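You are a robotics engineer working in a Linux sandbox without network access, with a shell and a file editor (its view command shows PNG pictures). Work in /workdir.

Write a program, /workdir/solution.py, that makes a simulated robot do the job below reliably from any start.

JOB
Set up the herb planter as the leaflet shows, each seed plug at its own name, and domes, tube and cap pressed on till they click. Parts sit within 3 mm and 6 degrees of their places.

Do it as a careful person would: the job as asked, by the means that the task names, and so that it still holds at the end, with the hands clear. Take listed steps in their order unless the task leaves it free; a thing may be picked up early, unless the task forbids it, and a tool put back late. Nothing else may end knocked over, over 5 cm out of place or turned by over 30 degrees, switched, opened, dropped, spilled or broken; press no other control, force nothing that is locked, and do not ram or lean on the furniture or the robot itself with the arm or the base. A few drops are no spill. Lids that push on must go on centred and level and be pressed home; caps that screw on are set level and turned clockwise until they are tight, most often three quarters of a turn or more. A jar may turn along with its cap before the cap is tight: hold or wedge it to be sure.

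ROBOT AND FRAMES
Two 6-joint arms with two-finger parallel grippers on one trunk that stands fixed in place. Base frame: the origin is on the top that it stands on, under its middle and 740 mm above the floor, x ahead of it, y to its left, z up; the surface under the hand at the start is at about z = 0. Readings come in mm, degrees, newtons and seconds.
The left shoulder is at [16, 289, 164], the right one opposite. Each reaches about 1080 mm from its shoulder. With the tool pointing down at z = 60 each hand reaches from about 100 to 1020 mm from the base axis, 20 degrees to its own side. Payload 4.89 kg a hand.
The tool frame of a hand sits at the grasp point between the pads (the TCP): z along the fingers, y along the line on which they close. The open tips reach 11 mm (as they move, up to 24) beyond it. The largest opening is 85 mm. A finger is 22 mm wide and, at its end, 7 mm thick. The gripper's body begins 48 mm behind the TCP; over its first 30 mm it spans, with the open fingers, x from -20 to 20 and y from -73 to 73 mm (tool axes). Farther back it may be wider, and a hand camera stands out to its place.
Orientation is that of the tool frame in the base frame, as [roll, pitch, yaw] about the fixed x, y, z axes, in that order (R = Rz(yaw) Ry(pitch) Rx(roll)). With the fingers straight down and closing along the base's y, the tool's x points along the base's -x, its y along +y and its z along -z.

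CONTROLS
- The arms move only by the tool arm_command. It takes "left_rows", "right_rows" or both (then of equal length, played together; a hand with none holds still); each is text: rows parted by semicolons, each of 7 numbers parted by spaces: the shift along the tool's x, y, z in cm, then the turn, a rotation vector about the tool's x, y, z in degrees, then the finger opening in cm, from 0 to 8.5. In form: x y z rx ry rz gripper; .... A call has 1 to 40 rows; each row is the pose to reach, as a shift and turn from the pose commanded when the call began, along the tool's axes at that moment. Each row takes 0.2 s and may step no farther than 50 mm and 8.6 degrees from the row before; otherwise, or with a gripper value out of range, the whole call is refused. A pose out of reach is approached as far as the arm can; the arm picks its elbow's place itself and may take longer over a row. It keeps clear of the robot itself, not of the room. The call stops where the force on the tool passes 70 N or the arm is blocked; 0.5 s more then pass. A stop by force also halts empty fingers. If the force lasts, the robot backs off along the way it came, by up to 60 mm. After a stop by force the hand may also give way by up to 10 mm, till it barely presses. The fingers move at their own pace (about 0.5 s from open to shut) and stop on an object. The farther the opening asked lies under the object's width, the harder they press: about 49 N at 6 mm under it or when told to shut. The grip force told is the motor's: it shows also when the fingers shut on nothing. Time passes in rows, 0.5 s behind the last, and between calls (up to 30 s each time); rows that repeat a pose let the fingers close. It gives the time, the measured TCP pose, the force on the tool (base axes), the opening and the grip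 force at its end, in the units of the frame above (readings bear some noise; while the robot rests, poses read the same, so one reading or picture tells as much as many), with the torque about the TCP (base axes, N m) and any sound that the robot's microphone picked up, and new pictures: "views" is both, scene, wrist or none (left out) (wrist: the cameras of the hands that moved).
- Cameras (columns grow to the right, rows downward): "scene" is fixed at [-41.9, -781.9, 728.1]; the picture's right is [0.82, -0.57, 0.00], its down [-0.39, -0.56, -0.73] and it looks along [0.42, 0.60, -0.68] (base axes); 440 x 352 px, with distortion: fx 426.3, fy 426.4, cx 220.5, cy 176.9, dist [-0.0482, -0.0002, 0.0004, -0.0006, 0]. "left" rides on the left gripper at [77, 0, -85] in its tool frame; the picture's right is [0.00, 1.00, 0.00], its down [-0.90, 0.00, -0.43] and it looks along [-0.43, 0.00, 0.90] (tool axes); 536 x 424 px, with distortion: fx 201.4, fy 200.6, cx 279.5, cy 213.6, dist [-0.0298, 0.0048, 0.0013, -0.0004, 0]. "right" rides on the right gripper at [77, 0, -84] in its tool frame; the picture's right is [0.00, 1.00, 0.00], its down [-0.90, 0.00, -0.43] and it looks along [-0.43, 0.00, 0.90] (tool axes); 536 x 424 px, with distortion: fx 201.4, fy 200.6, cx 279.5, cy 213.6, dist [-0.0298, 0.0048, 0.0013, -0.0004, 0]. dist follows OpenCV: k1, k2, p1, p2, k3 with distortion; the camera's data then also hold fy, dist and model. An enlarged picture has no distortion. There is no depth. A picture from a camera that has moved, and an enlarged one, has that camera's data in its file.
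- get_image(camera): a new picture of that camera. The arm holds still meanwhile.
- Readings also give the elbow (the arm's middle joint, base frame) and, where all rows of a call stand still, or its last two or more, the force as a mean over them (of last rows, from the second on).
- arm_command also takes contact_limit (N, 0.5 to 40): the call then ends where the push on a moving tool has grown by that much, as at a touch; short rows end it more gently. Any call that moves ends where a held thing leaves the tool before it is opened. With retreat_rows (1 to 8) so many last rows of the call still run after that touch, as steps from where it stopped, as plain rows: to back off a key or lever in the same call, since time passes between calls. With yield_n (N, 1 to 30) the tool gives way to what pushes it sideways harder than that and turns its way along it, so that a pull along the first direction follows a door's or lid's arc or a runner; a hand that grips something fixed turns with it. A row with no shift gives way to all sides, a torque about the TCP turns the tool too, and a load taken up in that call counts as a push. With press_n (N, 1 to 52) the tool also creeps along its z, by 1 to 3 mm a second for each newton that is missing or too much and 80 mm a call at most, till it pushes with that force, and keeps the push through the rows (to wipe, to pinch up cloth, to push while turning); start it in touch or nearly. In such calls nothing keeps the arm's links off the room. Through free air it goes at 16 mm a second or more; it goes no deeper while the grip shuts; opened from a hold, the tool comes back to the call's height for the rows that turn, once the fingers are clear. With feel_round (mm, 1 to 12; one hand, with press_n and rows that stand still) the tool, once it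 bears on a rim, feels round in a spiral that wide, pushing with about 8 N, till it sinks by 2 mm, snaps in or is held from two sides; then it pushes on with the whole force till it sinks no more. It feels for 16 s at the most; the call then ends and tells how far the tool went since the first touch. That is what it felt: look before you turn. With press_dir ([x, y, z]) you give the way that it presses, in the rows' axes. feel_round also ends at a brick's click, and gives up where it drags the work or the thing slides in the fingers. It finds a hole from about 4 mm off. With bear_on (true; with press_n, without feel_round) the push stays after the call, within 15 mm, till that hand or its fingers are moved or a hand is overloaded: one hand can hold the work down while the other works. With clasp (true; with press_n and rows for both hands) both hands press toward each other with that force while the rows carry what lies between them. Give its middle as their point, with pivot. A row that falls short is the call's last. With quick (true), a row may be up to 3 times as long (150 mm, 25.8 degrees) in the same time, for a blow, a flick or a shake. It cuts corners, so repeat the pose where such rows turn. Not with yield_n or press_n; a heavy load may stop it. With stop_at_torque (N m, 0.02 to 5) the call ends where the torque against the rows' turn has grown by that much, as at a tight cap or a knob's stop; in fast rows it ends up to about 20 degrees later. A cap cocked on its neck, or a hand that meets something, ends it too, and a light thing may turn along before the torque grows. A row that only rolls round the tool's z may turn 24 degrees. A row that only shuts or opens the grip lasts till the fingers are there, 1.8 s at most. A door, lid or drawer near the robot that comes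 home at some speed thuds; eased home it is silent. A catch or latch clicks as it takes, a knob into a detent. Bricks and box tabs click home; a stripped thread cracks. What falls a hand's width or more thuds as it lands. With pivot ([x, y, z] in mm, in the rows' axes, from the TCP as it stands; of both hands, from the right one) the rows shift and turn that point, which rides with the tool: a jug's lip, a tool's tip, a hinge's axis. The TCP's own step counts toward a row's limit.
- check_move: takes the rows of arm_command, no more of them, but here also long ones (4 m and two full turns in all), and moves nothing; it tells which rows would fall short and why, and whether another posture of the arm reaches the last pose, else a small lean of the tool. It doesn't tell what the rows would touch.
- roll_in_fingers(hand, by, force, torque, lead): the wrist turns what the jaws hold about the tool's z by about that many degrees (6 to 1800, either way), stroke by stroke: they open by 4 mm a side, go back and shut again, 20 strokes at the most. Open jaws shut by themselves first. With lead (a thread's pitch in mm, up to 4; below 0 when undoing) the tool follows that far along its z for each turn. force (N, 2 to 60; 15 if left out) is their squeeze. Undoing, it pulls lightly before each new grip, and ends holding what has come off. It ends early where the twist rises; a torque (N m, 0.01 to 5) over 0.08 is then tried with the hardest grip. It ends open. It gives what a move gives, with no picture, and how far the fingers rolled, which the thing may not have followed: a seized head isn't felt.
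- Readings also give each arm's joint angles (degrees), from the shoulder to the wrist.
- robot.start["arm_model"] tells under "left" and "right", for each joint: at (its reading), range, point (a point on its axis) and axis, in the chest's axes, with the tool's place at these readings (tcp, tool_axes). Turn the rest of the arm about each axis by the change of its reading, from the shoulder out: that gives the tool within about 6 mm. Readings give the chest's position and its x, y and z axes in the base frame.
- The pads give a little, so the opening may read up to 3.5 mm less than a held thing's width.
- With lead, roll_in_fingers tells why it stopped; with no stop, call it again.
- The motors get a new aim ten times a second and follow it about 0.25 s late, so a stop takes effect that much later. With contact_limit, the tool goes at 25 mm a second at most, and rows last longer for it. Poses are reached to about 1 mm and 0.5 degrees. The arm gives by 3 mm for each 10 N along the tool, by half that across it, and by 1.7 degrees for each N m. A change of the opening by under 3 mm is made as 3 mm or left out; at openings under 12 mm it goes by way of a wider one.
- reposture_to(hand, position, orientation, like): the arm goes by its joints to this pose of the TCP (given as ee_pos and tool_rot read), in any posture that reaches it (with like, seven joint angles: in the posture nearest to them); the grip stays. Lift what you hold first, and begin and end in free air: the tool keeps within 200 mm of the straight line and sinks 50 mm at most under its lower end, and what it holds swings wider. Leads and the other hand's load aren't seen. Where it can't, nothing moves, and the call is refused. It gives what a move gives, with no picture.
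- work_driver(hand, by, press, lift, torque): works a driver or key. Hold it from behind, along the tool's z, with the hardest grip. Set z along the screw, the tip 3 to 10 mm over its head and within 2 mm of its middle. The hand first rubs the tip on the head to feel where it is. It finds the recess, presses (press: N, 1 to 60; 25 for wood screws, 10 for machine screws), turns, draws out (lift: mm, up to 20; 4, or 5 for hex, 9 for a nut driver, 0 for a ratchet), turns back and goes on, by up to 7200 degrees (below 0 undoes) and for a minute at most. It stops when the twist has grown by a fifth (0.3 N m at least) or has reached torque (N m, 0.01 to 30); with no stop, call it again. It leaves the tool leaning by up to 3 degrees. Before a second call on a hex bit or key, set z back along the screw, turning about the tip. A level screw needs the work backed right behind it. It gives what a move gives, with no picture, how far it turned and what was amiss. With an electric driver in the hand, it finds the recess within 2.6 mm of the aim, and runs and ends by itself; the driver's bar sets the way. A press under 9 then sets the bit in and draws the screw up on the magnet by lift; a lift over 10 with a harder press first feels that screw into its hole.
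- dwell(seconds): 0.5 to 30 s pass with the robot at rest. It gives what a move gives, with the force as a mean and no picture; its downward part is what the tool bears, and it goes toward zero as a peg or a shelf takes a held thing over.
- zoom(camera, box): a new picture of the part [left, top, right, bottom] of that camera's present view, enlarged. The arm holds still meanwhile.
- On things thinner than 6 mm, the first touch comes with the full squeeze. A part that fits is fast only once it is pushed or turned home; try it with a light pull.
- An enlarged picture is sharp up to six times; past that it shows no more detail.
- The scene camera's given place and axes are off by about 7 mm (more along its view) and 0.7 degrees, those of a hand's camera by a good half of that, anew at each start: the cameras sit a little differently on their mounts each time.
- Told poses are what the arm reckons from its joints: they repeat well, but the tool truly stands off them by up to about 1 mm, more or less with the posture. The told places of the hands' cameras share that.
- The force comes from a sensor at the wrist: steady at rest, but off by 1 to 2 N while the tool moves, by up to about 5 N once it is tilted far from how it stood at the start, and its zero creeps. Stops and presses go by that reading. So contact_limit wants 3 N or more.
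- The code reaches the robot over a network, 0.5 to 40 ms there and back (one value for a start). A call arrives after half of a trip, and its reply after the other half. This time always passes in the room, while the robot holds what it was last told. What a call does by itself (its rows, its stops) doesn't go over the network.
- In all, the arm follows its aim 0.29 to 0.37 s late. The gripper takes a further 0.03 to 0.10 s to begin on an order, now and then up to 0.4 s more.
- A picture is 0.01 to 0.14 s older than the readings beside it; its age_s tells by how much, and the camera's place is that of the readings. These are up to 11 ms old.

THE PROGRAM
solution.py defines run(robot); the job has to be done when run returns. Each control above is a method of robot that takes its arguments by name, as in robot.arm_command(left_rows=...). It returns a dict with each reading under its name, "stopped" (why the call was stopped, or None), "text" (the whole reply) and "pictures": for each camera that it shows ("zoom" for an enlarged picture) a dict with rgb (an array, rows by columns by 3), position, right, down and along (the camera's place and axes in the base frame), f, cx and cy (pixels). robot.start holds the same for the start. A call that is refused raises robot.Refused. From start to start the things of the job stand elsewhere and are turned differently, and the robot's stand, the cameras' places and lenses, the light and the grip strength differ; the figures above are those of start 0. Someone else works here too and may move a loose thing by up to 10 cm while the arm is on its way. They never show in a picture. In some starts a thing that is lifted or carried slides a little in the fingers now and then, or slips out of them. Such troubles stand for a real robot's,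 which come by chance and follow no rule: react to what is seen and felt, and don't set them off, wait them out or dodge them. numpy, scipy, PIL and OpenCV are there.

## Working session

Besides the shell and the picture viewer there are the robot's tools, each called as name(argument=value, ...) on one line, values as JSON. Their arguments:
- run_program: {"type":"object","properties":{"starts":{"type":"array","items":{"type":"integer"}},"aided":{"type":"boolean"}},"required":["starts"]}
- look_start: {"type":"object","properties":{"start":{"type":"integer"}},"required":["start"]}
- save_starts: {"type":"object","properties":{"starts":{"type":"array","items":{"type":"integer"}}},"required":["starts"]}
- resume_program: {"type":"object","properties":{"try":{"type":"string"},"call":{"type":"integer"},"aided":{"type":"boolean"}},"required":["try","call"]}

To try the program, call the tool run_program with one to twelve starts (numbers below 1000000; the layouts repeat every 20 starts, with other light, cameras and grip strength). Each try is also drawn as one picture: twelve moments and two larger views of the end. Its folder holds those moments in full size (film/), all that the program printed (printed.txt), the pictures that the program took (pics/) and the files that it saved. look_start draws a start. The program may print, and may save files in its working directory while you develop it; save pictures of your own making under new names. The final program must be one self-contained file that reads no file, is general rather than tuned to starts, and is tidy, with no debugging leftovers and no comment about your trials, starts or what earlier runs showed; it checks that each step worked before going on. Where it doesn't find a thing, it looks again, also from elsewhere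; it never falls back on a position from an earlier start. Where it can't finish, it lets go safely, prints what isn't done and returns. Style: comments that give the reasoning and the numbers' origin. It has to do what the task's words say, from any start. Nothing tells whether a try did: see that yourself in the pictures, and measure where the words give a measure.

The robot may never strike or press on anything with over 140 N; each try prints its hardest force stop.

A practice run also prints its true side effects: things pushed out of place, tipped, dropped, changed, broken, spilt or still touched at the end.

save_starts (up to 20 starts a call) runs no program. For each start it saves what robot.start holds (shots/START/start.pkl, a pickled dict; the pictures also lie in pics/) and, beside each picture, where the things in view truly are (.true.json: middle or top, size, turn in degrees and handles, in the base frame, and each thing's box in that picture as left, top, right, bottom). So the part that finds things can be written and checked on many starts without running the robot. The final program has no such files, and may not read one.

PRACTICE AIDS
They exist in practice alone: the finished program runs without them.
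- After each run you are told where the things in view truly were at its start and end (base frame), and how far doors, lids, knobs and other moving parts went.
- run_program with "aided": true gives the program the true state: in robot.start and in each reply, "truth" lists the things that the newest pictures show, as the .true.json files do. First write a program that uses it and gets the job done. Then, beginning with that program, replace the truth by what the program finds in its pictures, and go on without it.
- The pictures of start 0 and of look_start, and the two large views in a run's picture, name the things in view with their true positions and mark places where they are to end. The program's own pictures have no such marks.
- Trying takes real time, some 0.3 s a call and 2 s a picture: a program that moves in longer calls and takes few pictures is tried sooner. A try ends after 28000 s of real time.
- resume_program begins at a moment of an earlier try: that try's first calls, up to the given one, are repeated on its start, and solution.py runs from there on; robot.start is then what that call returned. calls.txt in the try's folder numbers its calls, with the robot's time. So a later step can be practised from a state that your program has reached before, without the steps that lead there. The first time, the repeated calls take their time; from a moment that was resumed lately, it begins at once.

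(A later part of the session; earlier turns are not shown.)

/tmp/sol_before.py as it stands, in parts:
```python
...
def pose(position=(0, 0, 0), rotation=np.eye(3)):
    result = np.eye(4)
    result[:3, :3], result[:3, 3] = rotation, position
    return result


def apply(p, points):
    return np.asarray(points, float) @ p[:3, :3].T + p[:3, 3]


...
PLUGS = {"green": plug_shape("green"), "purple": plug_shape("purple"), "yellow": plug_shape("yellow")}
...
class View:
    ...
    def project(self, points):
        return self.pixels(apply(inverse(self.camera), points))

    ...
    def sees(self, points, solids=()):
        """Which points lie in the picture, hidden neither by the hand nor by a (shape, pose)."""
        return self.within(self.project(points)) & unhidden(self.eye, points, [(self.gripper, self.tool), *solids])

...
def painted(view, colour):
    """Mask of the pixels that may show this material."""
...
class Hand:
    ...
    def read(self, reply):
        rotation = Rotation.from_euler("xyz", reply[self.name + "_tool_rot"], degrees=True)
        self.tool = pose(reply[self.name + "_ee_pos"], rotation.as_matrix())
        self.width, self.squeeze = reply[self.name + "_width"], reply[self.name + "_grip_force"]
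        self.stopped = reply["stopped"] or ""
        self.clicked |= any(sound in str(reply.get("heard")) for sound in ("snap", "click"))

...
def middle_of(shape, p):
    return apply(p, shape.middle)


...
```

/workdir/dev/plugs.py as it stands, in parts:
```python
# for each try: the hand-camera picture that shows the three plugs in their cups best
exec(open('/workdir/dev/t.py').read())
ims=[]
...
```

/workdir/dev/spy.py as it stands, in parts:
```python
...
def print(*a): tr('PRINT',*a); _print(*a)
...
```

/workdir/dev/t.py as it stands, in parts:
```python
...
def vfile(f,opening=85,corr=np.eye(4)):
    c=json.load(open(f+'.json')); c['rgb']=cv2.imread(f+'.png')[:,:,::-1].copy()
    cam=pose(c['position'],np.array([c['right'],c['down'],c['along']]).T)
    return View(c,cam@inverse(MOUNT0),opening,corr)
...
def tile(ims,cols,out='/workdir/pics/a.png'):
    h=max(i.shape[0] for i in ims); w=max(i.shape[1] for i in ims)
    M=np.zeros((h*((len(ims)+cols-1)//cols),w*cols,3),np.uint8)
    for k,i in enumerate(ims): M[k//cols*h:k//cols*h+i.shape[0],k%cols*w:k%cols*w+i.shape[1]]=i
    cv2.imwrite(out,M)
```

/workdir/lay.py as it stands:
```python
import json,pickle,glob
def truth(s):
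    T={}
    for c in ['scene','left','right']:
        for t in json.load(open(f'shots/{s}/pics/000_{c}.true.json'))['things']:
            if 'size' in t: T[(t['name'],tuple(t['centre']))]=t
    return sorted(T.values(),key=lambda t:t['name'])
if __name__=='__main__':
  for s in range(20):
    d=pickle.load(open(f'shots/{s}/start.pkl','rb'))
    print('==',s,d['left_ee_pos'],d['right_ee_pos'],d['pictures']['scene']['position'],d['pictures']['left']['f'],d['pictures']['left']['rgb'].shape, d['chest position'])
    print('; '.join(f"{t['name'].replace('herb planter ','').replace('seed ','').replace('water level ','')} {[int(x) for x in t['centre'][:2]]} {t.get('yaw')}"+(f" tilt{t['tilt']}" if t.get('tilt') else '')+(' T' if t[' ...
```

View /workdir/pics/plugs023.png

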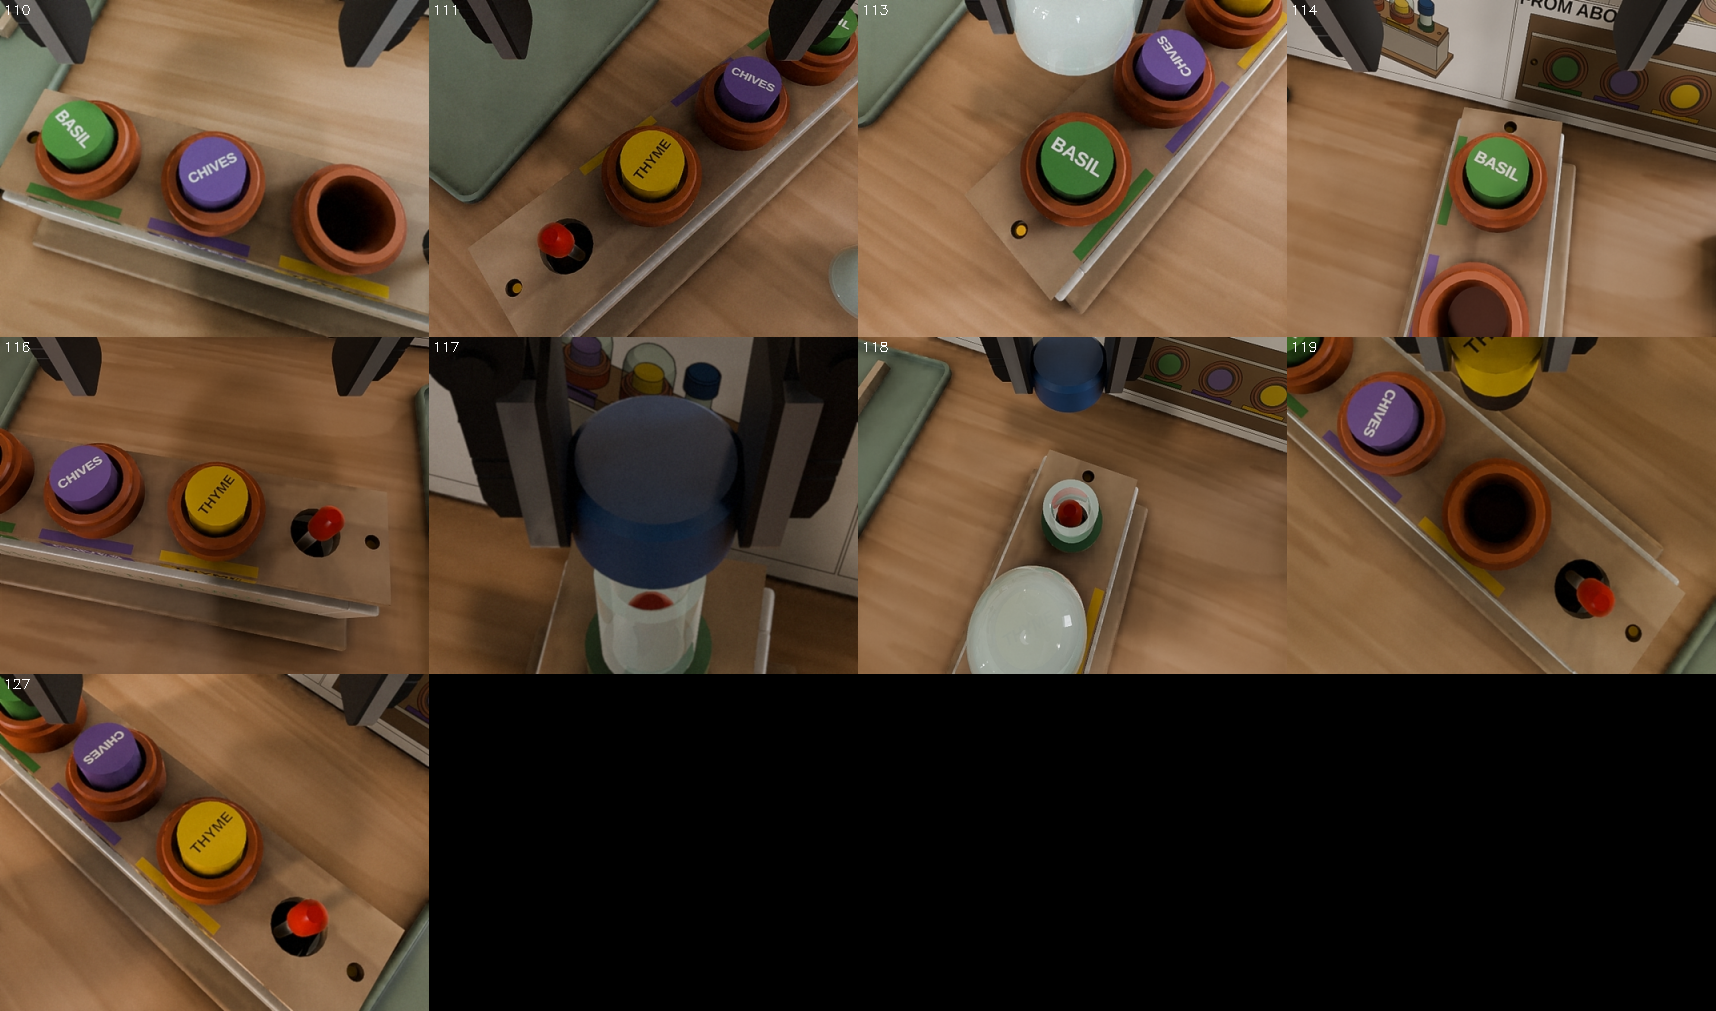

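run_program(starts=[120,121,122,123,124,125,126,128,129])

```text
start 120: the program ran to its end; ended at 640 s after 398 calls; force stops 0; side effects: none; picture: runs/024_start120/film.png
truly, at the start (base frame, mm): herb trough middle [320.0, -151.0, 40.0], turned 6.0 degrees; cork float middle [309.0, 72.0, 53.0], turned -89.0 degrees; oak pot deck middle [503.0, 155.0, 22.0], turned -89.0 degrees; seed cup middle [397.0, 238.0, 35.0], turned -89.0 degrees; basil seed plug middle [297.0, -508.0, 29.0], turned -117.0 degrees; seed cup middle [398.0, 156.0, 35.0], turned -89.0 degrees; chives seed plug middle [255.0, -341.0, 29.0], turned -33.0 degrees; seed cup middle [433.0, -32.0, 31.0], turned -25.0 degrees; thyme seed plug middle [293.0, -428.0, 29.0], turned -37.0 degrees; seed dome middle [384.0, -343.0, 22.0], turned -87.0 degrees; seed dome middle [388.0, -423.0, 22.0], turned -87.0 degrees; seed dome middle [392.0, -503.0, 22.0], turned -87.0 degrees; water level tube middle [307.0, 222.0, 32.0], turned -89.0 degrees; filler cap middle [488.0, -418.0, 13.0], turned -87.0 degrees; herb planter leaflet middle [685.0, -157.0, 133.0], turned -88.0 degrees; first herb planter tray middle [403.0, 153.0, 8.0], turned -89.0 degrees
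truly, at the end (base frame, mm): herb trough middle [320.0, -151.0, 40.0], turned 6.0 degrees; cork float middle [408.0, -143.0, 65.0], turned -83.0 degrees; oak pot deck middle [319.0, -151.0, 76.0], turned 6.0 degrees; seed cup middle [298.0, -152.0, 71.0], turned -73.0 degrees; seed cup middle [236.0, -159.0, 71.0], turned -83.0 degrees; seed cup middle [359.0, -146.0, 71.0], turned 11.0 degrees; seed dome middle [359.0, -146.0, 114.0], turned -62.0 degrees; seed dome middle [298.0, -152.0, 114.0], turned -62.0 degrees; seed dome middle [236.0, -159.0, 114.0], turned -31.0 degrees; water level tube middle [409.0, -142.0, 100.0], turned -94.0 degrees; filler cap middle [409.0, -142.0, 128.0], turned -71.0 degrees; blue t-shirt middle [399.0, 405.0, 39.0], its own corners (two of the hem, then the upper outer ends) [[403.0, 328.0, 7.0], [372.0, 411.0, 2.0], [499.0, 425.0, 1.0], [327.0, 349.0, 3.0]], the middle of its top edge [474.0, 466.0, 7.0], 15% lying open; second herb planter tray middle [388.0, -423.0, 6.0], turned -87.0 degrees
deck: the left hand stopped short: stopped in row 5 (left hand): the held thing left the tool; the commanded pose is now the 
The planter is set up.

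start 121: the program ran to its end; ended at 683 s after 411 calls; force stops 0; side effects: none; picture: runs/024_start121/film.png
truly, at the start (base frame, mm): herb trough middle [330.0, -87.0, 40.0], turned -96.0 degrees; cork float middle [255.0, 125.0, 53.0], turned -90.0 degrees; oak pot deck middle [466.0, 203.0, 22.0], turned -105.0 degrees; seed cup middle [345.0, 290.0, 35.0], turned -90.0 degrees; basil seed plug middle [255.0, -465.0, 29.0], turned -120.0 degrees; seed cup middle [345.0, 208.0, 35.0], turned -90.0 degrees; chives seed plug middle [202.0, -197.0, 25.0], turned -175.0 degrees; seed cup middle [463.0, -48.0, 31.0], turned 9.0 degrees; thyme seed plug middle [255.0, -385.0, 29.0], turned -40.0 degrees; seed dome middle [316.0, -306.0, 22.0], turned 16.0 degrees; seed dome middle [350.0, -385.0, 22.0], turned -90.0 degrees; seed dome middle [350.0, -465.0, 22.0], turned -90.0 degrees; water level tube middle [255.0, 275.0, 32.0], turned -90.0 degrees; filler cap middle [450.0, -385.0, 13.0], turned -90.0 degrees; herb planter leaflet middle [635.0, -90.0, 133.0], turned -90.0 degrees; second herb planter tray middle [350.0, -385.0, 6.0], turned -90.0 degrees
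truly, at the end (base frame, mm): herb trough middle [330.0, -87.0, 40.0], turned -96.0 degrees; cork float middle [321.0, -176.0, 65.0], turned -96.0 degrees; oak pot deck middle [330.0, -86.0, 76.0], turned -96.0 degrees; seed cup middle [333.0, -65.0, 71.0], turned -126.0 degrees; seed cup middle [339.0, -4.0, 71.0], turned -107.0 degrees; seed cup middle [326.0, -127.0, 71.0], turned -57.0 degrees; seed dome middle [333.0, -65.0, 114.0], turned 40.0 degrees; seed dome middle [326.0, -127.0, 114.0], turned -46.0 degrees; seed dome middle [339.0, -4.0, 114.0], turned -26.0 degrees; water level tube middle [321.0, -176.0, 100.0], turned -146.0 degrees; filler cap middle [321.0, -176.0, 128.0], turned -36.0 degrees; blue t-shirt middle [349.0, 456.0, 39.0], its own corners (two of the hem, then the upper outer ends) [[353.0, 378.0, 7.0], [322.0, 461.0, 2.0], [448.0, 475.0, 1.0], [277.0, 399.0, 3.0]], the middle of its top edge [424.0, 516.0, 7.0], 15% lying open; second herb planter tray middle [350.0, -385.0, 6.0], turned -90.0 degrees
The planter is set up.

start 122: the program ran to its end; ended at 593 s after 389 calls; force stops 0; side effects: none; picture: runs/024_start122/film.png
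truly, at the start (base frame, mm): herb trough middle [407.0, -132.0, 40.0], turned -173.0 degrees; cork float middle [300.0, 122.0, 53.0], turned -89.0 degrees; oak pot deck middle [565.0, 229.0, 17.0], turned -152.0 degrees; seed cup middle [387.0, 289.0, 35.0], turned -89.0 degrees; basil seed plug middle [291.0, -465.0, 29.0], turned -123.0 degrees; seed cup middle [389.0, 207.0, 35.0], turned -89.0 degrees; chives seed plug middle [296.0, -278.0, 29.0], turned -162.0 degrees; seed cup middle [517.0, -19.0, 31.0], turned -162.0 degrees; thyme seed plug middle [295.0, -385.0, 29.0], turned -43.0 degrees; seed dome middle [393.0, -309.0, 22.0], turned -93.0 degrees; seed dome middle [390.0, -389.0, 22.0], turned -93.0 degrees; seed dome middle [386.0, -469.0, 22.0], turned -93.0 degrees; water level tube middle [297.0, 272.0, 32.0], turned -89.0 degrees; filler cap middle [490.0, -394.0, 13.0], turned -93.0 degrees; second herb planter tray middle [390.0, -389.0, 6.0], turned -93.0 degrees; herb planter leaflet middle [675.0, -98.0, 133.0], turned -90.0 degrees
truly, at the end (base frame, mm): herb trough middle [407.0, -132.0, 40.0], turned -173.0 degrees; cork float middle [317.0, -143.0, 65.0], turned -91.0 degrees; oak pot deck middle [408.0, -132.0, 76.0], turned -173.0 degrees; seed cup middle [491.0, -122.0, 71.0], turned -72.0 degrees; seed cup middle [430.0, -129.0, 71.0], turned -72.0 degrees; seed cup middle [368.0, -136.0, 71.0], turned -155.0 degrees; seed dome middle [491.0, -122.0, 114.0], turned -85.0 degrees; seed dome middle [368.0, -136.0, 114.0], turned -75.0 degrees; seed dome middle [430.0, -129.0, 114.0], turned -46.0 degrees; water level tube middle [318.0, -143.0, 100.0], turned -92.0 degrees; filler cap middle [318.0, -143.0, 128.0], turned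 -67.0 degrees; blue t-shirt middle [399.0, 455.0, 39.0], its own corners (two of the hem, then the upper outer ends) [[403.0, 378.0, 7.0], [372.0, 461.0, 2.0], [499.0, 475.0, 1.0], [327.0, 399.0, 3.0]], the middle of its top edge [474.0, 516.0, 7.0], 15% lying open; second herb planter tray middle [390.0, -389.0, 6.0], turned -93.0 degrees
The planter is set up.

start 123: the program ran to its end; ended at 621 s after 392 calls; force stops 0; side effects: none; picture: runs/024_start123/film.png
truly, at the start (base frame, mm): herb trough middle [269.0, -80.0, 40.0], turned -93.0 degrees; cork float middle [203.0, 127.0, 53.0], turned -89.0 degrees; oak pot deck middle [397.0, 210.0, 22.0], turned -89.0 degrees; seed cup middle [290.0, 293.0, 35.0], turned -89.0 degrees; basil seed plug middle [203.0, -460.0, 29.0], turned -121.0 degrees; seed cup middle [292.0, 211.0, 35.0], turned -89.0 degrees; chives seed plug middle [204.0, -314.0, 29.0], turned 100.0 degrees; seed cup middle [398.0, -82.0, 31.0], turned 138.0 degrees; thyme seed plug middle [204.0, -380.0, 29.0], turned -41.0 degrees; seed dome middle [300.0, -301.0, 22.0], turned -91.0 degrees; seed dome middle [299.0, -381.0, 22.0], turned -91.0 degrees; seed dome middle [298.0, -461.0, 22.0], turned -91.0 degrees; water level tube middle [201.0, 277.0, 32.0], turned -89.0 degrees; filler cap middle [399.0, -382.0, 13.0], turned -91.0 degrees; herb planter leaflet middle [574.0, -46.0, 133.0], turned -89.0 degrees; first herb planter tray middle [297.0, 209.0, 8.0], turned -89.0 degrees
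truly, at the end (base frame, mm): herb trough middle [269.0, -80.0, 40.0], turned -93.0 degrees; cork float middle [264.0, -169.0, 65.0], turned -92.0 degrees; oak pot deck middle [269.0, -80.0, 76.0], turned -93.0 degrees; seed cup middle [270.0, -58.0, 71.0], turned -131.0 degrees; seed cup middle [274.0, 4.0, 71.0], turned -122.0 degrees; seed cup middle [267.0, -119.0, 71.0], turned 74.0 degrees; seed dome middle [267.0, -119.0, 114.0], turned -63.0 degrees; seed dome middle [274.0, 4.0, 114.0], turned -64.0 degrees; seed dome middle [270.0, -58.0, 114.0], turned -14.0 degrees; water level tube middle [264.0, -170.0, 100.0], turned -143.0 degrees; filler cap middle [264.0, -170.0, 128.0], turned -33.0 degrees; blue t-shirt middle [299.0, 455.0, 39.0], its own corners (two of the hem, then the upper outer ends) [[303.0, 378.0, 7.0], [272.0, 461.0, 2.0], [399.0, 475.0, 1.0], [227.0, 399.0, 3.0]], the middle of its top edge [374.0, 516.0, 7.0], 15% lying open; second herb planter tray middle [299.0, -381.0, 6.0], turned -91.0 degrees
The planter is set up.

start 124: the program ran to its end; ended at 617 s after 394 calls; force stops 0; side effects: none; picture: runs/024_start124/film.png
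truly, at the start (base frame, mm): herb trough middle [334.0, -128.0, 40.0], turned -90.0 degrees; cork float middle [254.0, 77.0, 53.0], turned -88.0 degrees; oak pot deck middle [446.0, 164.0, 22.0], turned -88.0 degrees; seed cup middle [338.0, 245.0, 35.0], turned -88.0 degrees; basil seed plug middle [260.0, -532.0, 29.0], turned -120.0 degrees; seed cup middle [341.0, 164.0, 35.0], turned -88.0 degrees; chives seed plug middle [217.0, -224.0, 25.0], turned -163.0 degrees; seed cup middle [457.0, -250.0, 31.0], turned -170.0 degrees; thyme seed plug middle [260.0, -452.0, 29.0], turned -40.0 degrees; seed dome middle [329.0, -350.0, 22.0], turned 147.0 degrees; seed dome middle [355.0, -453.0, 22.0], turned -90.0 degrees; seed dome middle [355.0, -533.0, 22.0], turned -90.0 degrees; water level tube middle [248.0, 227.0, 32.0], turned -88.0 degrees; filler cap middle [455.0, -453.0, 13.0], turned -90.0 degrees; herb planter leaflet middle [638.0, -135.0, 133.0], turned -90.0 degrees; first herb planter tray middle [346.0, 161.0, 8.0], turned -88.0 degrees
truly, at the end (base frame, mm): herb trough middle [335.0, -128.0, 40.0], turned -89.0 degrees; cork float middle [336.0, -218.0, 65.0], turned -88.0 degrees; oak pot deck middle [334.0, -128.0, 76.0], turned -89.0 degrees; seed cup middle [334.0, -106.0, 71.0], turned -148.0 degrees; seed cup middle [334.0, -43.0, 71.0], turned -148.0 degrees; seed cup middle [335.0, -167.0, 71.0], turned -143.0 degrees; seed dome middle [334.0, -106.0, 114.0], turned 119.0 degrees; seed dome middle [335.0, -167.0, 114.0], turned -53.0 degrees; seed dome middle [334.0, -43.0, 114.0], turned -20.0 degrees; water level tube middle [335.0, -218.0, 100.0], turned -110.0 degrees; filler cap middle [335.0, -218.0, 128.0], turned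 -30.0 degrees; blue t-shirt middle [349.0, 405.0, 39.0], its own corners (two of the hem, then the upper outer ends) [[353.0, 328.0, 7.0], [322.0, 411.0, 2.0], [449.0, 425.0, 1.0], [277.0, 349.0, 3.0]], the middle of its top edge [424.0, 466.0, 7.0], 15% lying open; second herb planter tray middle [355.0, -453.0, 6.0], turned -90.0 degrees
tube: it caught on the rim of its seat
The planter is set up.

start 125: the program ran to its end; ended at 615 s after 408 calls; force stops 0; side effects: none; picture: runs/024_start125/film.png
truly, at the start (base frame, mm): herb trough middle [299.0, -91.0, 40.0], turned -178.0 degrees; cork float middle [253.0, 152.0, 53.0], turned -92.0 degrees; oak pot deck middle [451.0, 224.0, 22.0], turned -92.0 degrees; seed cup middle [350.0, 313.0, 35.0], turned -92.0 degrees; basil seed plug middle [255.0, -415.0, 29.0], turned -120.0 degrees; seed cup middle [346.0, 231.0, 35.0], turned -92.0 degrees; chives seed plug middle [255.0, -255.0, 29.0], turned -80.0 degrees; seed cup middle [368.0, 128.0, 35.0], turned -171.0 degrees; thyme seed plug middle [255.0, -335.0, 29.0], turned -40.0 degrees; seed dome middle [320.0, -235.0, 22.0], turned -64.0 degrees; seed dome middle [350.0, -335.0, 22.0], turned -90.0 degrees; seed dome middle [350.0, -415.0, 22.0], turned -90.0 degrees; water level tube middle [259.0, 302.0, 32.0], turned -92.0 degrees; filler cap middle [450.0, -335.0, 13.0], turned -90.0 degrees; first herb planter tray middle [351.0, 228.0, 8.0], turned -92.0 degrees; herb planter leaflet middle [635.0, -41.0, 133.0], turned -91.0 degrees
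truly, at the end (base frame, mm): herb trough middle [299.0, -91.0, 40.0], turned -178.0 degrees; cork float middle [209.0, -95.0, 65.0], turned -100.0 degrees; oak pot deck middle [298.0, -92.0, 76.0], turned -177.0 degrees; seed cup middle [321.0, -90.0, 71.0], turned -101.0 degrees; seed cup middle [383.0, -88.0, 71.0], turned -43.0 degrees; seed cup middle [258.0, -93.0, 71.0], turned -154.0 degrees; seed dome middle [321.0, -90.0, 114.0], turned -111.0 degrees; seed dome middle [258.0, -93.0, 114.0], turned -77.0 degrees; seed dome middle [383.0, -88.0, 114.0], turned -68.0 degrees; water level tube middle [208.0, -96.0, 100.0], turned -80.0 degrees; filler cap middle [208.0, -96.0, 128.0], turned -58.0 degrees; blue t-shirt middle [349.0, 506.0, 39.0], its own corners (two of the hem, then the upper outer ends) [[353.0, 428.0, 7.0], [322.0, 511.0, 2.0], [448.0, 525.0, 1.0], [277.0, 449.0, 3.0]], the middle of its top edge [424.0, 566.0, 7.0], 15% lying open; second herb planter tray middle [350.0, -335.0, 6.0], turned -90.0 degrees
cup 1: it isn't where it was seen
The planter is set up.

start 126: the program ran to its end; ended at 1119 s after 557 calls; force stops 0; side effects: none; picture: runs/024_start126/film.png
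truly, at the start (base frame, mm): herb trough middle [233.0, -24.0, 40.0], turned 2.0 degrees; cork float middle [191.0, 133.0, 53.0], turned -92.0 degrees; oak pot deck middle [388.0, 207.0, 22.0], turned -92.0 degrees; seed cup middle [286.0, 295.0, 35.0], turned -92.0 degrees; basil seed plug middle [201.0, -458.0, 29.0], turned -121.0 degrees; seed cup middle [284.0, 214.0, 35.0], turned -92.0 degrees; chives seed plug middle [187.0, -267.0, 29.0], turned 69.0 degrees; seed cup middle [368.0, -136.0, 31.0], turned -52.0 degrees; thyme seed plug middle [203.0, -378.0, 29.0], turned -41.0 degrees; seed dome middle [315.0, -285.0, 22.0], turned -141.0 degrees; seed dome middle [298.0, -381.0, 22.0], turned -91.0 degrees; seed dome middle [295.0, -461.0, 22.0], turned -91.0 degrees; water level tube middle [196.0, 283.0, 32.0], turned -92.0 degrees; filler cap middle [397.0, -383.0, 13.0], turned -91.0 degrees; herb planter leaflet middle [579.0, -82.0, 133.0], turned -90.0 degrees; first herb planter tray middle [288.0, 210.0, 8.0], turned -92.0 degrees
truly, at the end (base frame, mm): herb trough middle [233.0, -24.0, 40.0], turned 2.0 degrees; cork float middle [323.0, -21.0, 65.0], turned -90.0 degrees; oak pot deck middle [233.0, -24.0, 76.0], turned 2.0 degrees; seed cup middle [211.0, -24.0, 71.0], turned -79.0 degrees; basil seed plug middle [150.0, -26.0, 87.0], turned -69.0 degrees; seed cup middle [149.0, -27.0, 71.0], turned -79.0 degrees; chives seed plug middle [211.0, -25.0, 87.0], turned 41.0 degrees; seed cup middle [273.0, -23.0, 71.0], turned -61.0 degrees; thyme seed plug middle [203.0, -378.0, 29.0], turned -41.0 degrees; seed dome middle [315.0, -285.0, 22.0], turned -141.0 degrees; seed dome middle [298.0, -381.0, 22.0], turned -91.0 degrees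; seed dome middle [295.0, -461.0, 22.0], turned -91.0 degrees; filler cap middle [397.0, -383.0, 13.0], turned -91.0 degrees; blue t-shirt middle [299.0, 456.0, 39.0], its own corners (two of the hem, then the upper outer ends) [[303.0, 378.0, 7.0], [272.0, 461.0, 2.0], [398.0, 475.0, 1.0], [227.0, 399.0, 3.0]], the middle of its top edge [374.0, 516.0, 7.0], 15% lying open; second herb planter tray middle [298.0, -381.0, 6.0], turned -91.0 degrees
yellow plug: it isn't where it was seen
yellow plug: it isn't where it was seen
yellow plug: it isn't where it was seen
yellow plug: it isn't where it was seen
yellow plug: it isn't to be seen
yellow plug: it isn't to be seen
yellow plug: it isn't where it was seen
yellow plug: it isn't to be seen
yellow plug: it isn't to be seen
yellow plug: it isn't to be seen
Not done: yellow plug, dome 1, dome 2, dome 3, tube, cap

start 128: the program ran to its end; ended at 605 s after 396 calls; force stops 0; side effects: none; picture: runs/024_start128/film.png
truly, at the start (base frame, mm): herb trough middle [316.0, -86.0, 40.0], turned -144.0 degrees; cork float middle [316.0, 137.0, 53.0], turned -90.0 degrees; oak pot deck middle [476.0, 188.0, 22.0], turned 89.0 degrees; seed cup middle [407.0, 302.0, 35.0], turned -90.0 degrees; basil seed plug middle [309.0, -459.0, 29.0], turned -116.0 degrees; seed cup middle [407.0, 220.0, 35.0], turned -90.0 degrees; chives seed plug middle [257.0, -311.0, 29.0], turned 158.0 degrees; seed cup middle [507.0, -8.0, 31.0], turned 92.0 degrees; thyme seed plug middle [304.0, -379.0, 29.0], turned -36.0 degrees; seed dome middle [393.0, -293.0, 22.0], turned -86.0 degrees; seed dome middle [399.0, -372.0, 22.0], turned -86.0 degrees; seed dome middle [404.0, -452.0, 22.0], turned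 -86.0 degrees; water level tube middle [317.0, 287.0, 32.0], turned -90.0 degrees; filler cap middle [498.0, -366.0, 13.0], turned -86.0 degrees; first herb planter tray middle [412.0, 217.0, 8.0], turned -90.0 degrees; herb planter leaflet middle [685.0, -90.0, 133.0], turned -90.0 degrees
truly, at the end (base frame, mm): herb trough middle [316.0, -86.0, 40.0], turned -144.0 degrees; cork float middle [243.0, -139.0, 65.0], turned -96.0 degrees; oak pot deck middle [315.0, -86.0, 76.0], turned -144.0 degrees; seed cup middle [333.0, -72.0, 71.0], turned -84.0 degrees; seed cup middle [384.0, -36.0, 71.0], turned -104.0 degrees; seed cup middle [283.0, -110.0, 71.0], turned 98.0 degrees; seed dome middle [384.0, -36.0, 114.0], turned -80.0 degrees; seed dome middle [283.0, -110.0, 114.0], turned -66.0 degrees; seed dome middle [333.0, -72.0, 114.0], turned -30.0 degrees; water level tube middle [243.0, -139.0, 100.0], turned -64.0 degrees; filler cap middle [243.0, -139.0, 129.0], turned -60.0 degrees; blue t-shirt middle [399.0, 456.0, 39.0], its own corners (two of the hem, then the upper outer ends) [[403.0, 378.0, 7.0], [372.0, 461.0, 2.0], [498.0, 475.0, 1.0], [327.0, 399.0, 3.0]], the middle of its top edge [474.0, 516.0, 7.0], 15% lying open; second herb planter tray middle [399.0, -372.0, 6.0], turned -86.0 degrees
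dome 3: it isn't where it was seen
The planter is set up.

start 129: the program ran to its end; ended at 586 s after 390 calls; force stops 0; side effects: none; picture: runs/024_start129/film.png
truly, at the start (base frame, mm): herb trough middle [363.0, -98.0, 40.0], turned 98.0 degrees; cork float middle [305.0, 125.0, 53.0], turned -90.0 degrees; oak pot deck middle [500.0, 205.0, 22.0], turned -90.0 degrees; seed cup middle [395.0, 290.0, 35.0], turned -90.0 degrees; basil seed plug middle [291.0, -483.0, 29.0], turned -118.0 degrees; seed cup middle [395.0, 208.0, 35.0], turned -90.0 degrees; chives seed plug middle [286.0, -323.0, 29.0], turned -78.0 degrees; seed cup middle [498.0, -79.0, 31.0], turned 147.0 degrees; thyme seed plug middle [288.0, -403.0, 29.0], turned -38.0 degrees; seed dome middle [394.0, -292.0, 22.0], turned -173.0 degrees; seed dome middle [383.0, -400.0, 22.0], turned -88.0 degrees; seed dome middle [386.0, -480.0, 22.0], turned -88.0 degrees; water level tube middle [305.0, 275.0, 32.0], turned -90.0 degrees; filler cap middle [483.0, -396.0, 13.0], turned -88.0 degrees; second herb planter tray middle [383.0, -400.0, 6.0], turned -88.0 degrees; herb planter leaflet middle [685.0, -90.0, 133.0], turned -90.0 degrees
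truly, at the end (base frame, mm): herb trough middle [363.0, -98.0, 40.0], turned 98.0 degrees; cork float middle [350.0, -9.0, 65.0], turned -92.0 degrees; oak pot deck middle [363.0, -97.0, 76.0], turned 98.0 degrees; seed cup middle [367.0, -119.0, 71.0], turned -112.0 degrees; seed cup middle [375.0, -180.0, 71.0], turned -142.0 degrees; seed cup middle [358.0, -57.0, 71.0], turned -174.0 degrees; seed dome middle [375.0, -180.0, 114.0], turned 145.0 degrees; seed dome middle [367.0, -119.0, 114.0], turned -40.0 degrees; seed dome middle [358.0, -57.0, 114.0], turned -30.0 degrees; water level tube middle [351.0, -8.0, 100.0], turned -132.0 degrees; filler cap middle [351.0, -8.0, 128.0], turned -20.0 degrees; blue t-shirt middle [399.0, 455.0, 39.0], its own corners (two of the hem, then the upper outer ends) [[403.0, 378.0, 7.0], [372.0, 461.0, 2.0], [499.0, 475.0, 1.0], [327.0, 399.0, 3.0]], the middle of its top edge [474.0, 516.0, 7.0], 15% lying open; second herb planter tray middle [383.0, -400.0, 6.0], turned -88.0 degrees
The planter is set up.
```

```bash
cd /workdir && ls runs/024_start126/pics | grep png | wc -l; ls runs/024_start126/pics | grep png | sed -n 45,75p; grep -n zoom runs/024_start126/calls.txt | sed -n 48,70p | cut -c1-150; ls dev
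```

```text
178
185_zoom.png
193_zoom.png
196_zoom.png
201_zoom.png
208_zoom.png
210_zoom.png
217_zoom.png
220_zoom.png
224_zoom.png
232_zoom.png
234_zoom.png
241_zoom.png
244_zoom.png
248_zoom.png
254_zoom.png
256_zoom.png
259_zoom.png
263_zoom.png
266_zoom.png
268_zoom.png
271_zoom.png
274_zoom.png
277_zoom.png
280_zoom.png
284_zoom.png
286_zoom.png
290_zoom.png
293_zoom.png
299_zoom.png
304_zoom.png
306_zoom.png
186:186 301.4 s zoom
189:189 306.1 s zoom
193:193 313.0 s zoom
200:200 321.4 s zoom
202:202 322.9 s zoom
208:208 331.5 s zoom
211:211 335.4 s zoom
215:215 342.3 s zoom
220:220 349.3 s zoom
222:222 354.4 s zoom
225:225 361.8 s zoom
228:228 368.3 s zoom
231:231 373.1 s zoom
233:233 377.1 s zoom
236:236 385.0 s zoom
238:238 390.9 s zoom
241:241 400.1 s zoom
244:244 409.0 s zoom
247:247 416.9 s zoom
249:249 421.7 s zoom
253:253 429.7 s zoom
256:256 430.8 s zoom
261:261 442.2 s zoom
G.pkl
aided.py
base.py
c1.py
c2.py
c3.py
cal.py
cam.pkl
col.py
cols.pkl
d1.py
d2.py
d3.py
drop.py
e1.py
e10.py
e11.py
e12.py
e13.py
e14.py
e15.py
e2.py
e3.py
e4.py
e5.py
e6.py
e7.py
e8.py
e9.py
ed.py
ex1.py
ex2.py
ex3.py
f1.py
final_v1.py
gather.py
gather2.py
k1.py
l1.py
l2.py
m1.py
m2.py
m3.py
meas.py
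mk.py
plugs.py
s1.py
shove.py
spy.py
t.py
```

View /workdir/runs/024_start126/film.png

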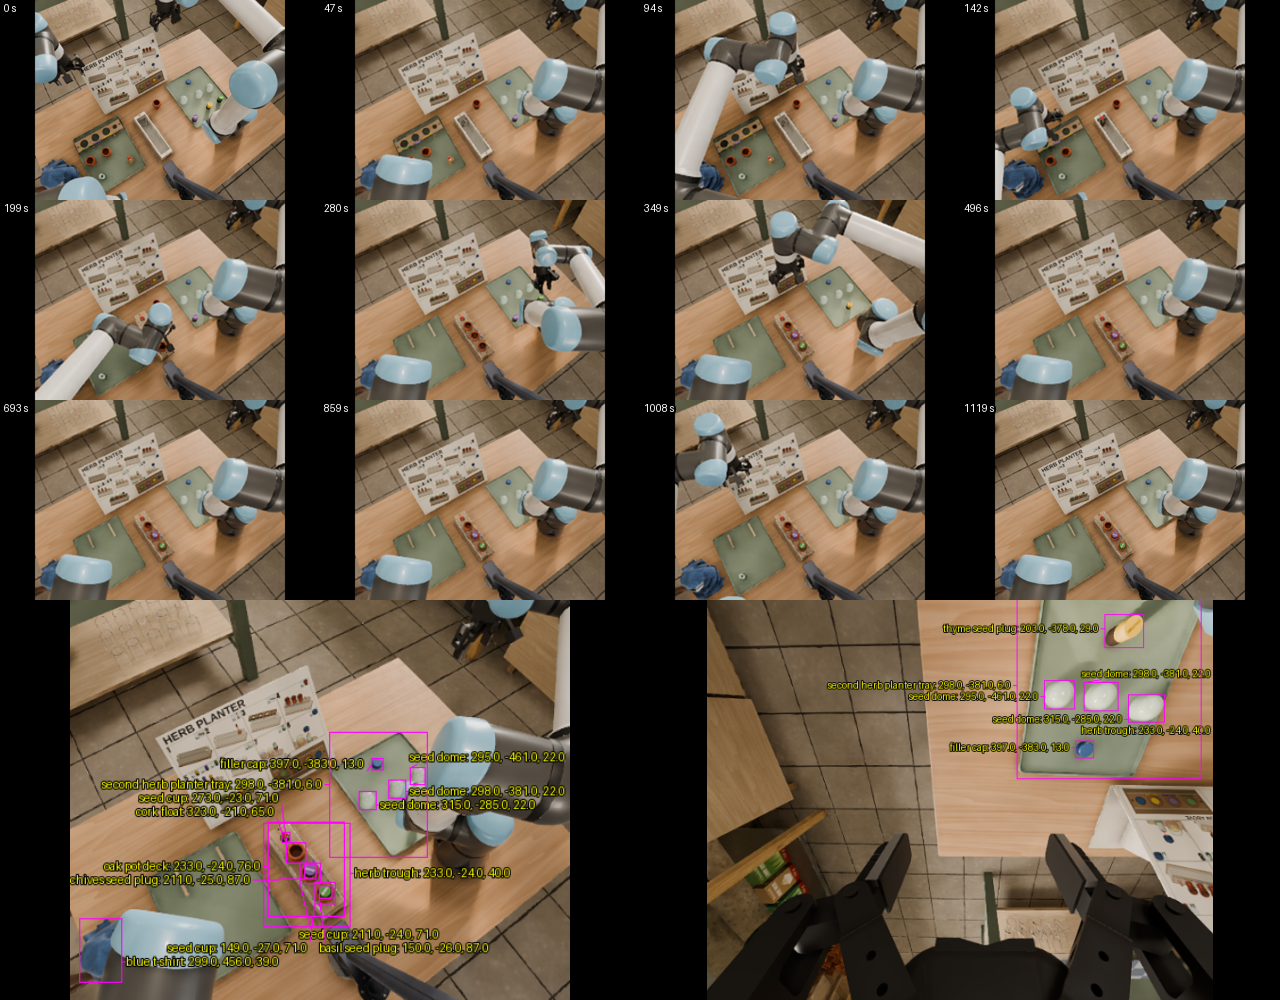

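```bash
cd /workdir && cat > dev/y1.py <<'EOF'
exec(open('/workdir/dev/t.py').read())
sh=PLUGS['yellow']; p=pose([203,-378,4]); ims=[]
for f in sorted(glob.glob('runs/024_start126/pics/*zoom*.png')):
    v=vfile(f[:-4]); u=v.project(middle_of(sh,p))
    if not v.sees(middle_of(sh,p)[None]).all(): continue
    s=v.f/apply(inverse(v.camera),middle_of(sh,p))[2]; r=int(60*s)
    pad=lambda a: cv2.copyMakeBorder(a,r,r,r,r,cv2.BORDER_CONSTANT)[int(u[1]):int(u[1])+2*r,int(u[0]):int(u[0])+2*r]
    a=cv2.resize(pad(v.rgb[:,:,::-1]),(170,170),interpolation=cv2.INTER_CUBIC)
    m=np.dstack([painted(v,'dark'),painted(v,'yellow'),painted(v,'yellow')])*255
    b=cv2.resize(pad(m.astype(np.uint8)),(170,170),interpolation=cv2.INTER_NEAREST)
    im=np.hstack([a,b]); cv2.putText(im,f.split('/')[-1][:3],(3,14),0,0.45,(255,255,255),1); ims.append(im)
print(len(ims)); tile(ims[:30],5)
EOF
python dev/y1.py
```

```text
63
```

View /workdir/pics/a.png

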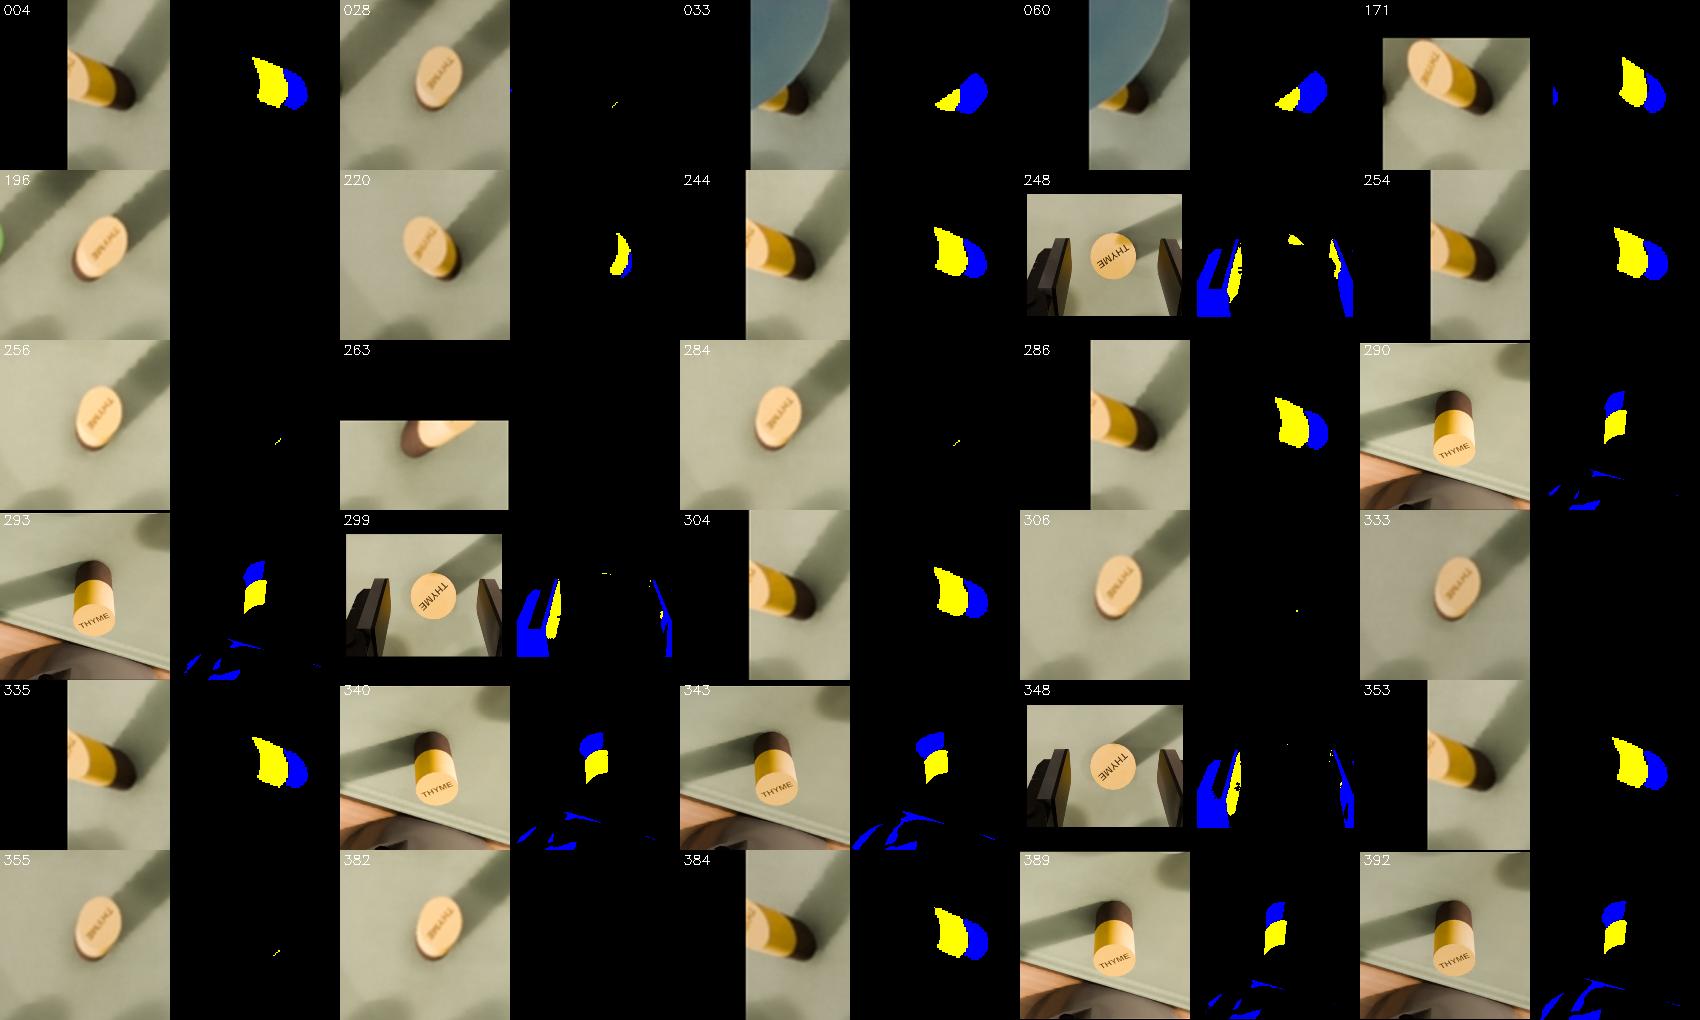

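```bash
cd /workdir && cat dev/col.py; ls shots | tr '\n' ' '; ls shots/0 shots/0/pics; nproc; df -h . | tail -1; head -c 1500 shots/0/pics/*right*.true.json
```

```text
import sys; sys.path.insert(0,'/workdir')
import pickle,cv2,numpy as np,glob,json
from lay import truth
from scipy.spatial.transform import Rotation as Rot
def proj(c,P):
    R=np.array([c['right'],c['down'],c['along']]).T; q=(P-c['position'])@R; x=q[...,:2]/q[...,2:]
    if 'dist' in c: r2=(x**2).sum(-1,keepdims=True); x=x*(1-0.0298*r2+0.0048*r2*r2)
    return x*c['f']+[c['cx'],c['cy']]
for s in range(6):
    d=pickle.load(open(f'shots/{s}/start.pkl','rb'))
    for n in('left','right'):
        c=d['pictures'][n]; R=Rot.from_euler('xyz',d[n+'_tool_rot'],degrees=True).as_matrix()
        print(s,n,np.round(R.T@(c['position']-d[n+'_ee_pos']),1),np.round(R.T@c['along'],4),np.round(R.T@c['right'],4),c['f'],c['cx'],c['cy'])
ims=[]
for s in (0,1,2,4,14,18):
    L=pickle.load(open(f'runs/010_start{s}/log.pkl','rb'))
    ims.append(np.hstack([l['pic']['rgb'][:330,:,::-1][::-1,::-1] for l in L[:3]]))
print(L[0]['pic']['f'],L[0]['pic']['cx'],L[0]['pic']['cy'])
cv2.imwrite('pics/a.png',np.vstack(ims))
0 1 10 11 12 13 14 15 16 17 18 19 2 3 4 5 6 7 8 9 shots/0:
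pics
start.pkl

shots/0/pics:
000_left.json
000_left.png
000_left.true.json
000_right.json
000_right.png
000_right.true.json
000_scene.json
000_scene.png
000_scene.true.json
2
/dev/vda        252G  7.5G   74G  10% /
{"time_s": 0.0, "things": [{"name": "herb trough", "centre": [320.0, -151.0, 40.0], "size": [262.0, 100.0, 79.0], "yaw": 6.0, "tilt": 0, "foot_top_z": [0.0, 79.0], "box": [383, -7, 482, 128]}, {"name": "cork float", "centre": [309.0, 72.0, 53.0], "size": [30.0, 30.0, 98.0], "yaw": -89.0, "tilt": 0, "foot_top_z": [4.0, 102.0], "box": [539, 26, 558, 50]}, {"name": "oak pot deck", "centre": [503.0, 155.0, 22.0], "size": [252.0, 56.0, 12.0], "yaw": -89.0, "tilt": 0, "foot_top_z": [16.0, 28.0], "box": [478, 138, 560, 169]}, {"name": "seed cup", "centre": [397.0, 238.0, 35.0], "size": [47.0, 47.0, 61.0], "yaw": -89.0, "tilt": 0, "foot_top_z": [4.0, 65.0]}, {"name": "basil seed plug", "centre": [297.0, -508.0, 29.0], "size": [27.0, 27.0, 50.0], "yaw": -117.0, "tilt": 0, "foot_top_z": [4.0, 54.0], "box": [197, 0, 224, 36]}, {"name": "seed cup", "centre": [398.0, 156.0, 35.0], "size": [47.0, 47.0, 61.0], "yaw": -89.0, "tilt": 0, "foot_top_z": [4.0, 65.0], "box": [556, 95, 559, 106]}, {"name": "chives seed plug", "centre": [255.0, -341.0, 29.0], "size": [27.0, 27.0, 50.0], "yaw": -33.0, "tilt": 0, "foot_top_z": [4.0, 54.0], "box": [308, -8, 326, 3]}, {"name": "seed cup", "centre": [433.0, -32.0, 31.0], "size": [47.0, 47.0, 61.0], "yaw": -25.0, "tilt": 0, "foot_top_z": [0.0, 61.0], "box": [455, 99, 503, 130]}, {"name": "thyme seed plug", "centre": [293.0, -428.0, 29.0], "size": [27.0, 27.0, 50.0], "yaw": -37.0, "tilt": 0, "foot_top_z": [4.0, 54.0], "box": [251, -4, 271, 32]}, {"name": "
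```

save_starts(starts=[200,201,202,203,204,205,206,207,208,209,210,211,212,213,214,215,216,217,218,219])

```text
shots/200: start.pkl, pics/000_scene.true.json, pics/000_right.true.json, pics/000_left.true.json
shots/201: start.pkl, pics/000_scene.true.json, pics/000_right.true.json, pics/000_left.true.json
shots/202: start.pkl, pics/000_scene.true.json, pics/000_right.true.json, pics/000_left.true.json
shots/203: start.pkl, pics/000_scene.true.json, pics/000_right.true.json, pics/000_left.true.json
shots/204: start.pkl, pics/000_scene.true.json, pics/000_right.true.json, pics/000_left.true.json
shots/205: start.pkl, pics/000_scene.true.json, pics/000_right.true.json, pics/000_left.true.json
shots/206: start.pkl, pics/000_scene.true.json, pics/000_right.true.json, pics/000_left.true.json
shots/207: start.pkl, pics/000_scene.true.json, pics/000_right.true.json, pics/000_left.true.json
shots/208: start.pkl, pics/000_scene.true.json, pics/000_right.true.json, pics/000_left.true.json
shots/209: start.pkl, pics/000_scene.true.json, pics/000_right.true.json, pics/000_left.true.json
shots/210: start.pkl, pics/000_scene.true.json, pics/000_right.true.json, pics/000_left.true.json
shots/211: start.pkl, pics/000_scene.true.json, pics/000_right.true.json, pics/000_left.true.json
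shots/212: start.pkl, pics/000_scene.true.json, pics/000_right.true.json, pics/000_left.true.json
shots/213: start.pkl, pics/000_scene.true.json, pics/000_right.true.json, pics/000_left.true.json
shots/214: start.pkl, pics/000_scene.true.json, pics/000_right.true.json, pics/000_left.true.json
shots/215: start.pkl, pics/000_scene.true.json, pics/000_right.true.json, pics/000_left.true.json
shots/216: start.pkl, pics/000_scene.true.json, pics/000_right.true.json, pics/000_left.true.json
shots/217: start.pkl, pics/000_scene.true.json, pics/000_right.true.json, pics/000_left.true.json
shots/218: start.pkl, pics/000_scene.true.json, pics/000_right.true.json, pics/000_left.true.json
shots/219: start.pkl, pics/000_scene.true.json, pics/000_right.true.json, pics/000_left.true.json
```

save_starts(starts=[220,221,222,223,224,225,226,227,228,229,230,231,232,233,234,235,236,237,238,239])

```text
shots/220: start.pkl, pics/000_scene.true.json, pics/000_right.true.json, pics/000_left.true.json
shots/221: start.pkl, pics/000_scene.true.json, pics/000_right.true.json, pics/000_left.true.json
shots/222: start.pkl, pics/000_scene.true.json, pics/000_right.true.json, pics/000_left.true.json
shots/223: start.pkl, pics/000_scene.true.json, pics/000_right.true.json, pics/000_left.true.json
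shots/224: start.pkl, pics/000_scene.true.json, pics/000_right.true.json, pics/000_left.true.json
shots/225: start.pkl, pics/000_scene.true.json, pics/000_right.true.json, pics/000_left.true.json
shots/226: start.pkl, pics/000_scene.true.json, pics/000_right.true.json, pics/000_left.true.json
shots/227: start.pkl, pics/000_scene.true.json, pics/000_right.true.json, pics/000_left.true.json
shots/228: start.pkl, pics/000_scene.true.json, pics/000_right.true.json, pics/000_left.true.json
shots/229: start.pkl, pics/000_scene.true.json, pics/000_right.true.json, pics/000_left.true.json
shots/230: start.pkl, pics/000_scene.true.json, pics/000_right.true.json, pics/000_left.true.json
shots/231: start.pkl, pics/000_scene.true.json, pics/000_right.true.json, pics/000_left.true.json
shots/232: start.pkl, pics/000_scene.true.json, pics/000_right.true.json, pics/000_left.true.json
shots/233: start.pkl, pics/000_scene.true.json, pics/000_right.true.json, pics/000_left.true.json
shots/234: start.pkl, pics/000_scene.true.json, pics/000_right.true.json, pics/000_left.true.json
shots/235: start.pkl, pics/000_scene.true.json, pics/000_right.true.json, pics/000_left.true.json
shots/236: start.pkl, pics/000_scene.true.json, pics/000_right.true.json, pics/000_left.true.json
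shots/237: start.pkl, pics/000_scene.true.json, pics/000_right.true.json, pics/000_left.true.json
shots/238: start.pkl, pics/000_scene.true.json, pics/000_right.true.json, pics/000_left.true.json
shots/239: start.pkl, pics/000_scene.true.json, pics/000_right.true.json, pics/000_left.true.json
```

```bash
cd /workdir && cat > dev/y2.py <<'EOF'
exec(open('/workdir/dev/t.py').read())
ims=[]
for s in range(int(sys.argv[1]),int(sys.argv[2])):
    im=cv2.resize(cv2.imread(f'shots/{s}/pics/000_right.png')[:300],None,fx=0.5,fy=0.5,interpolation=cv2.INTER_AREA)
    cv2.putText(im,str(s),(3,14),0,0.45,(255,255,255),1); ims.append(im)
tile(ims,7)
EOF
python dev/y2.py 200 240
```

```text
(no output)
```

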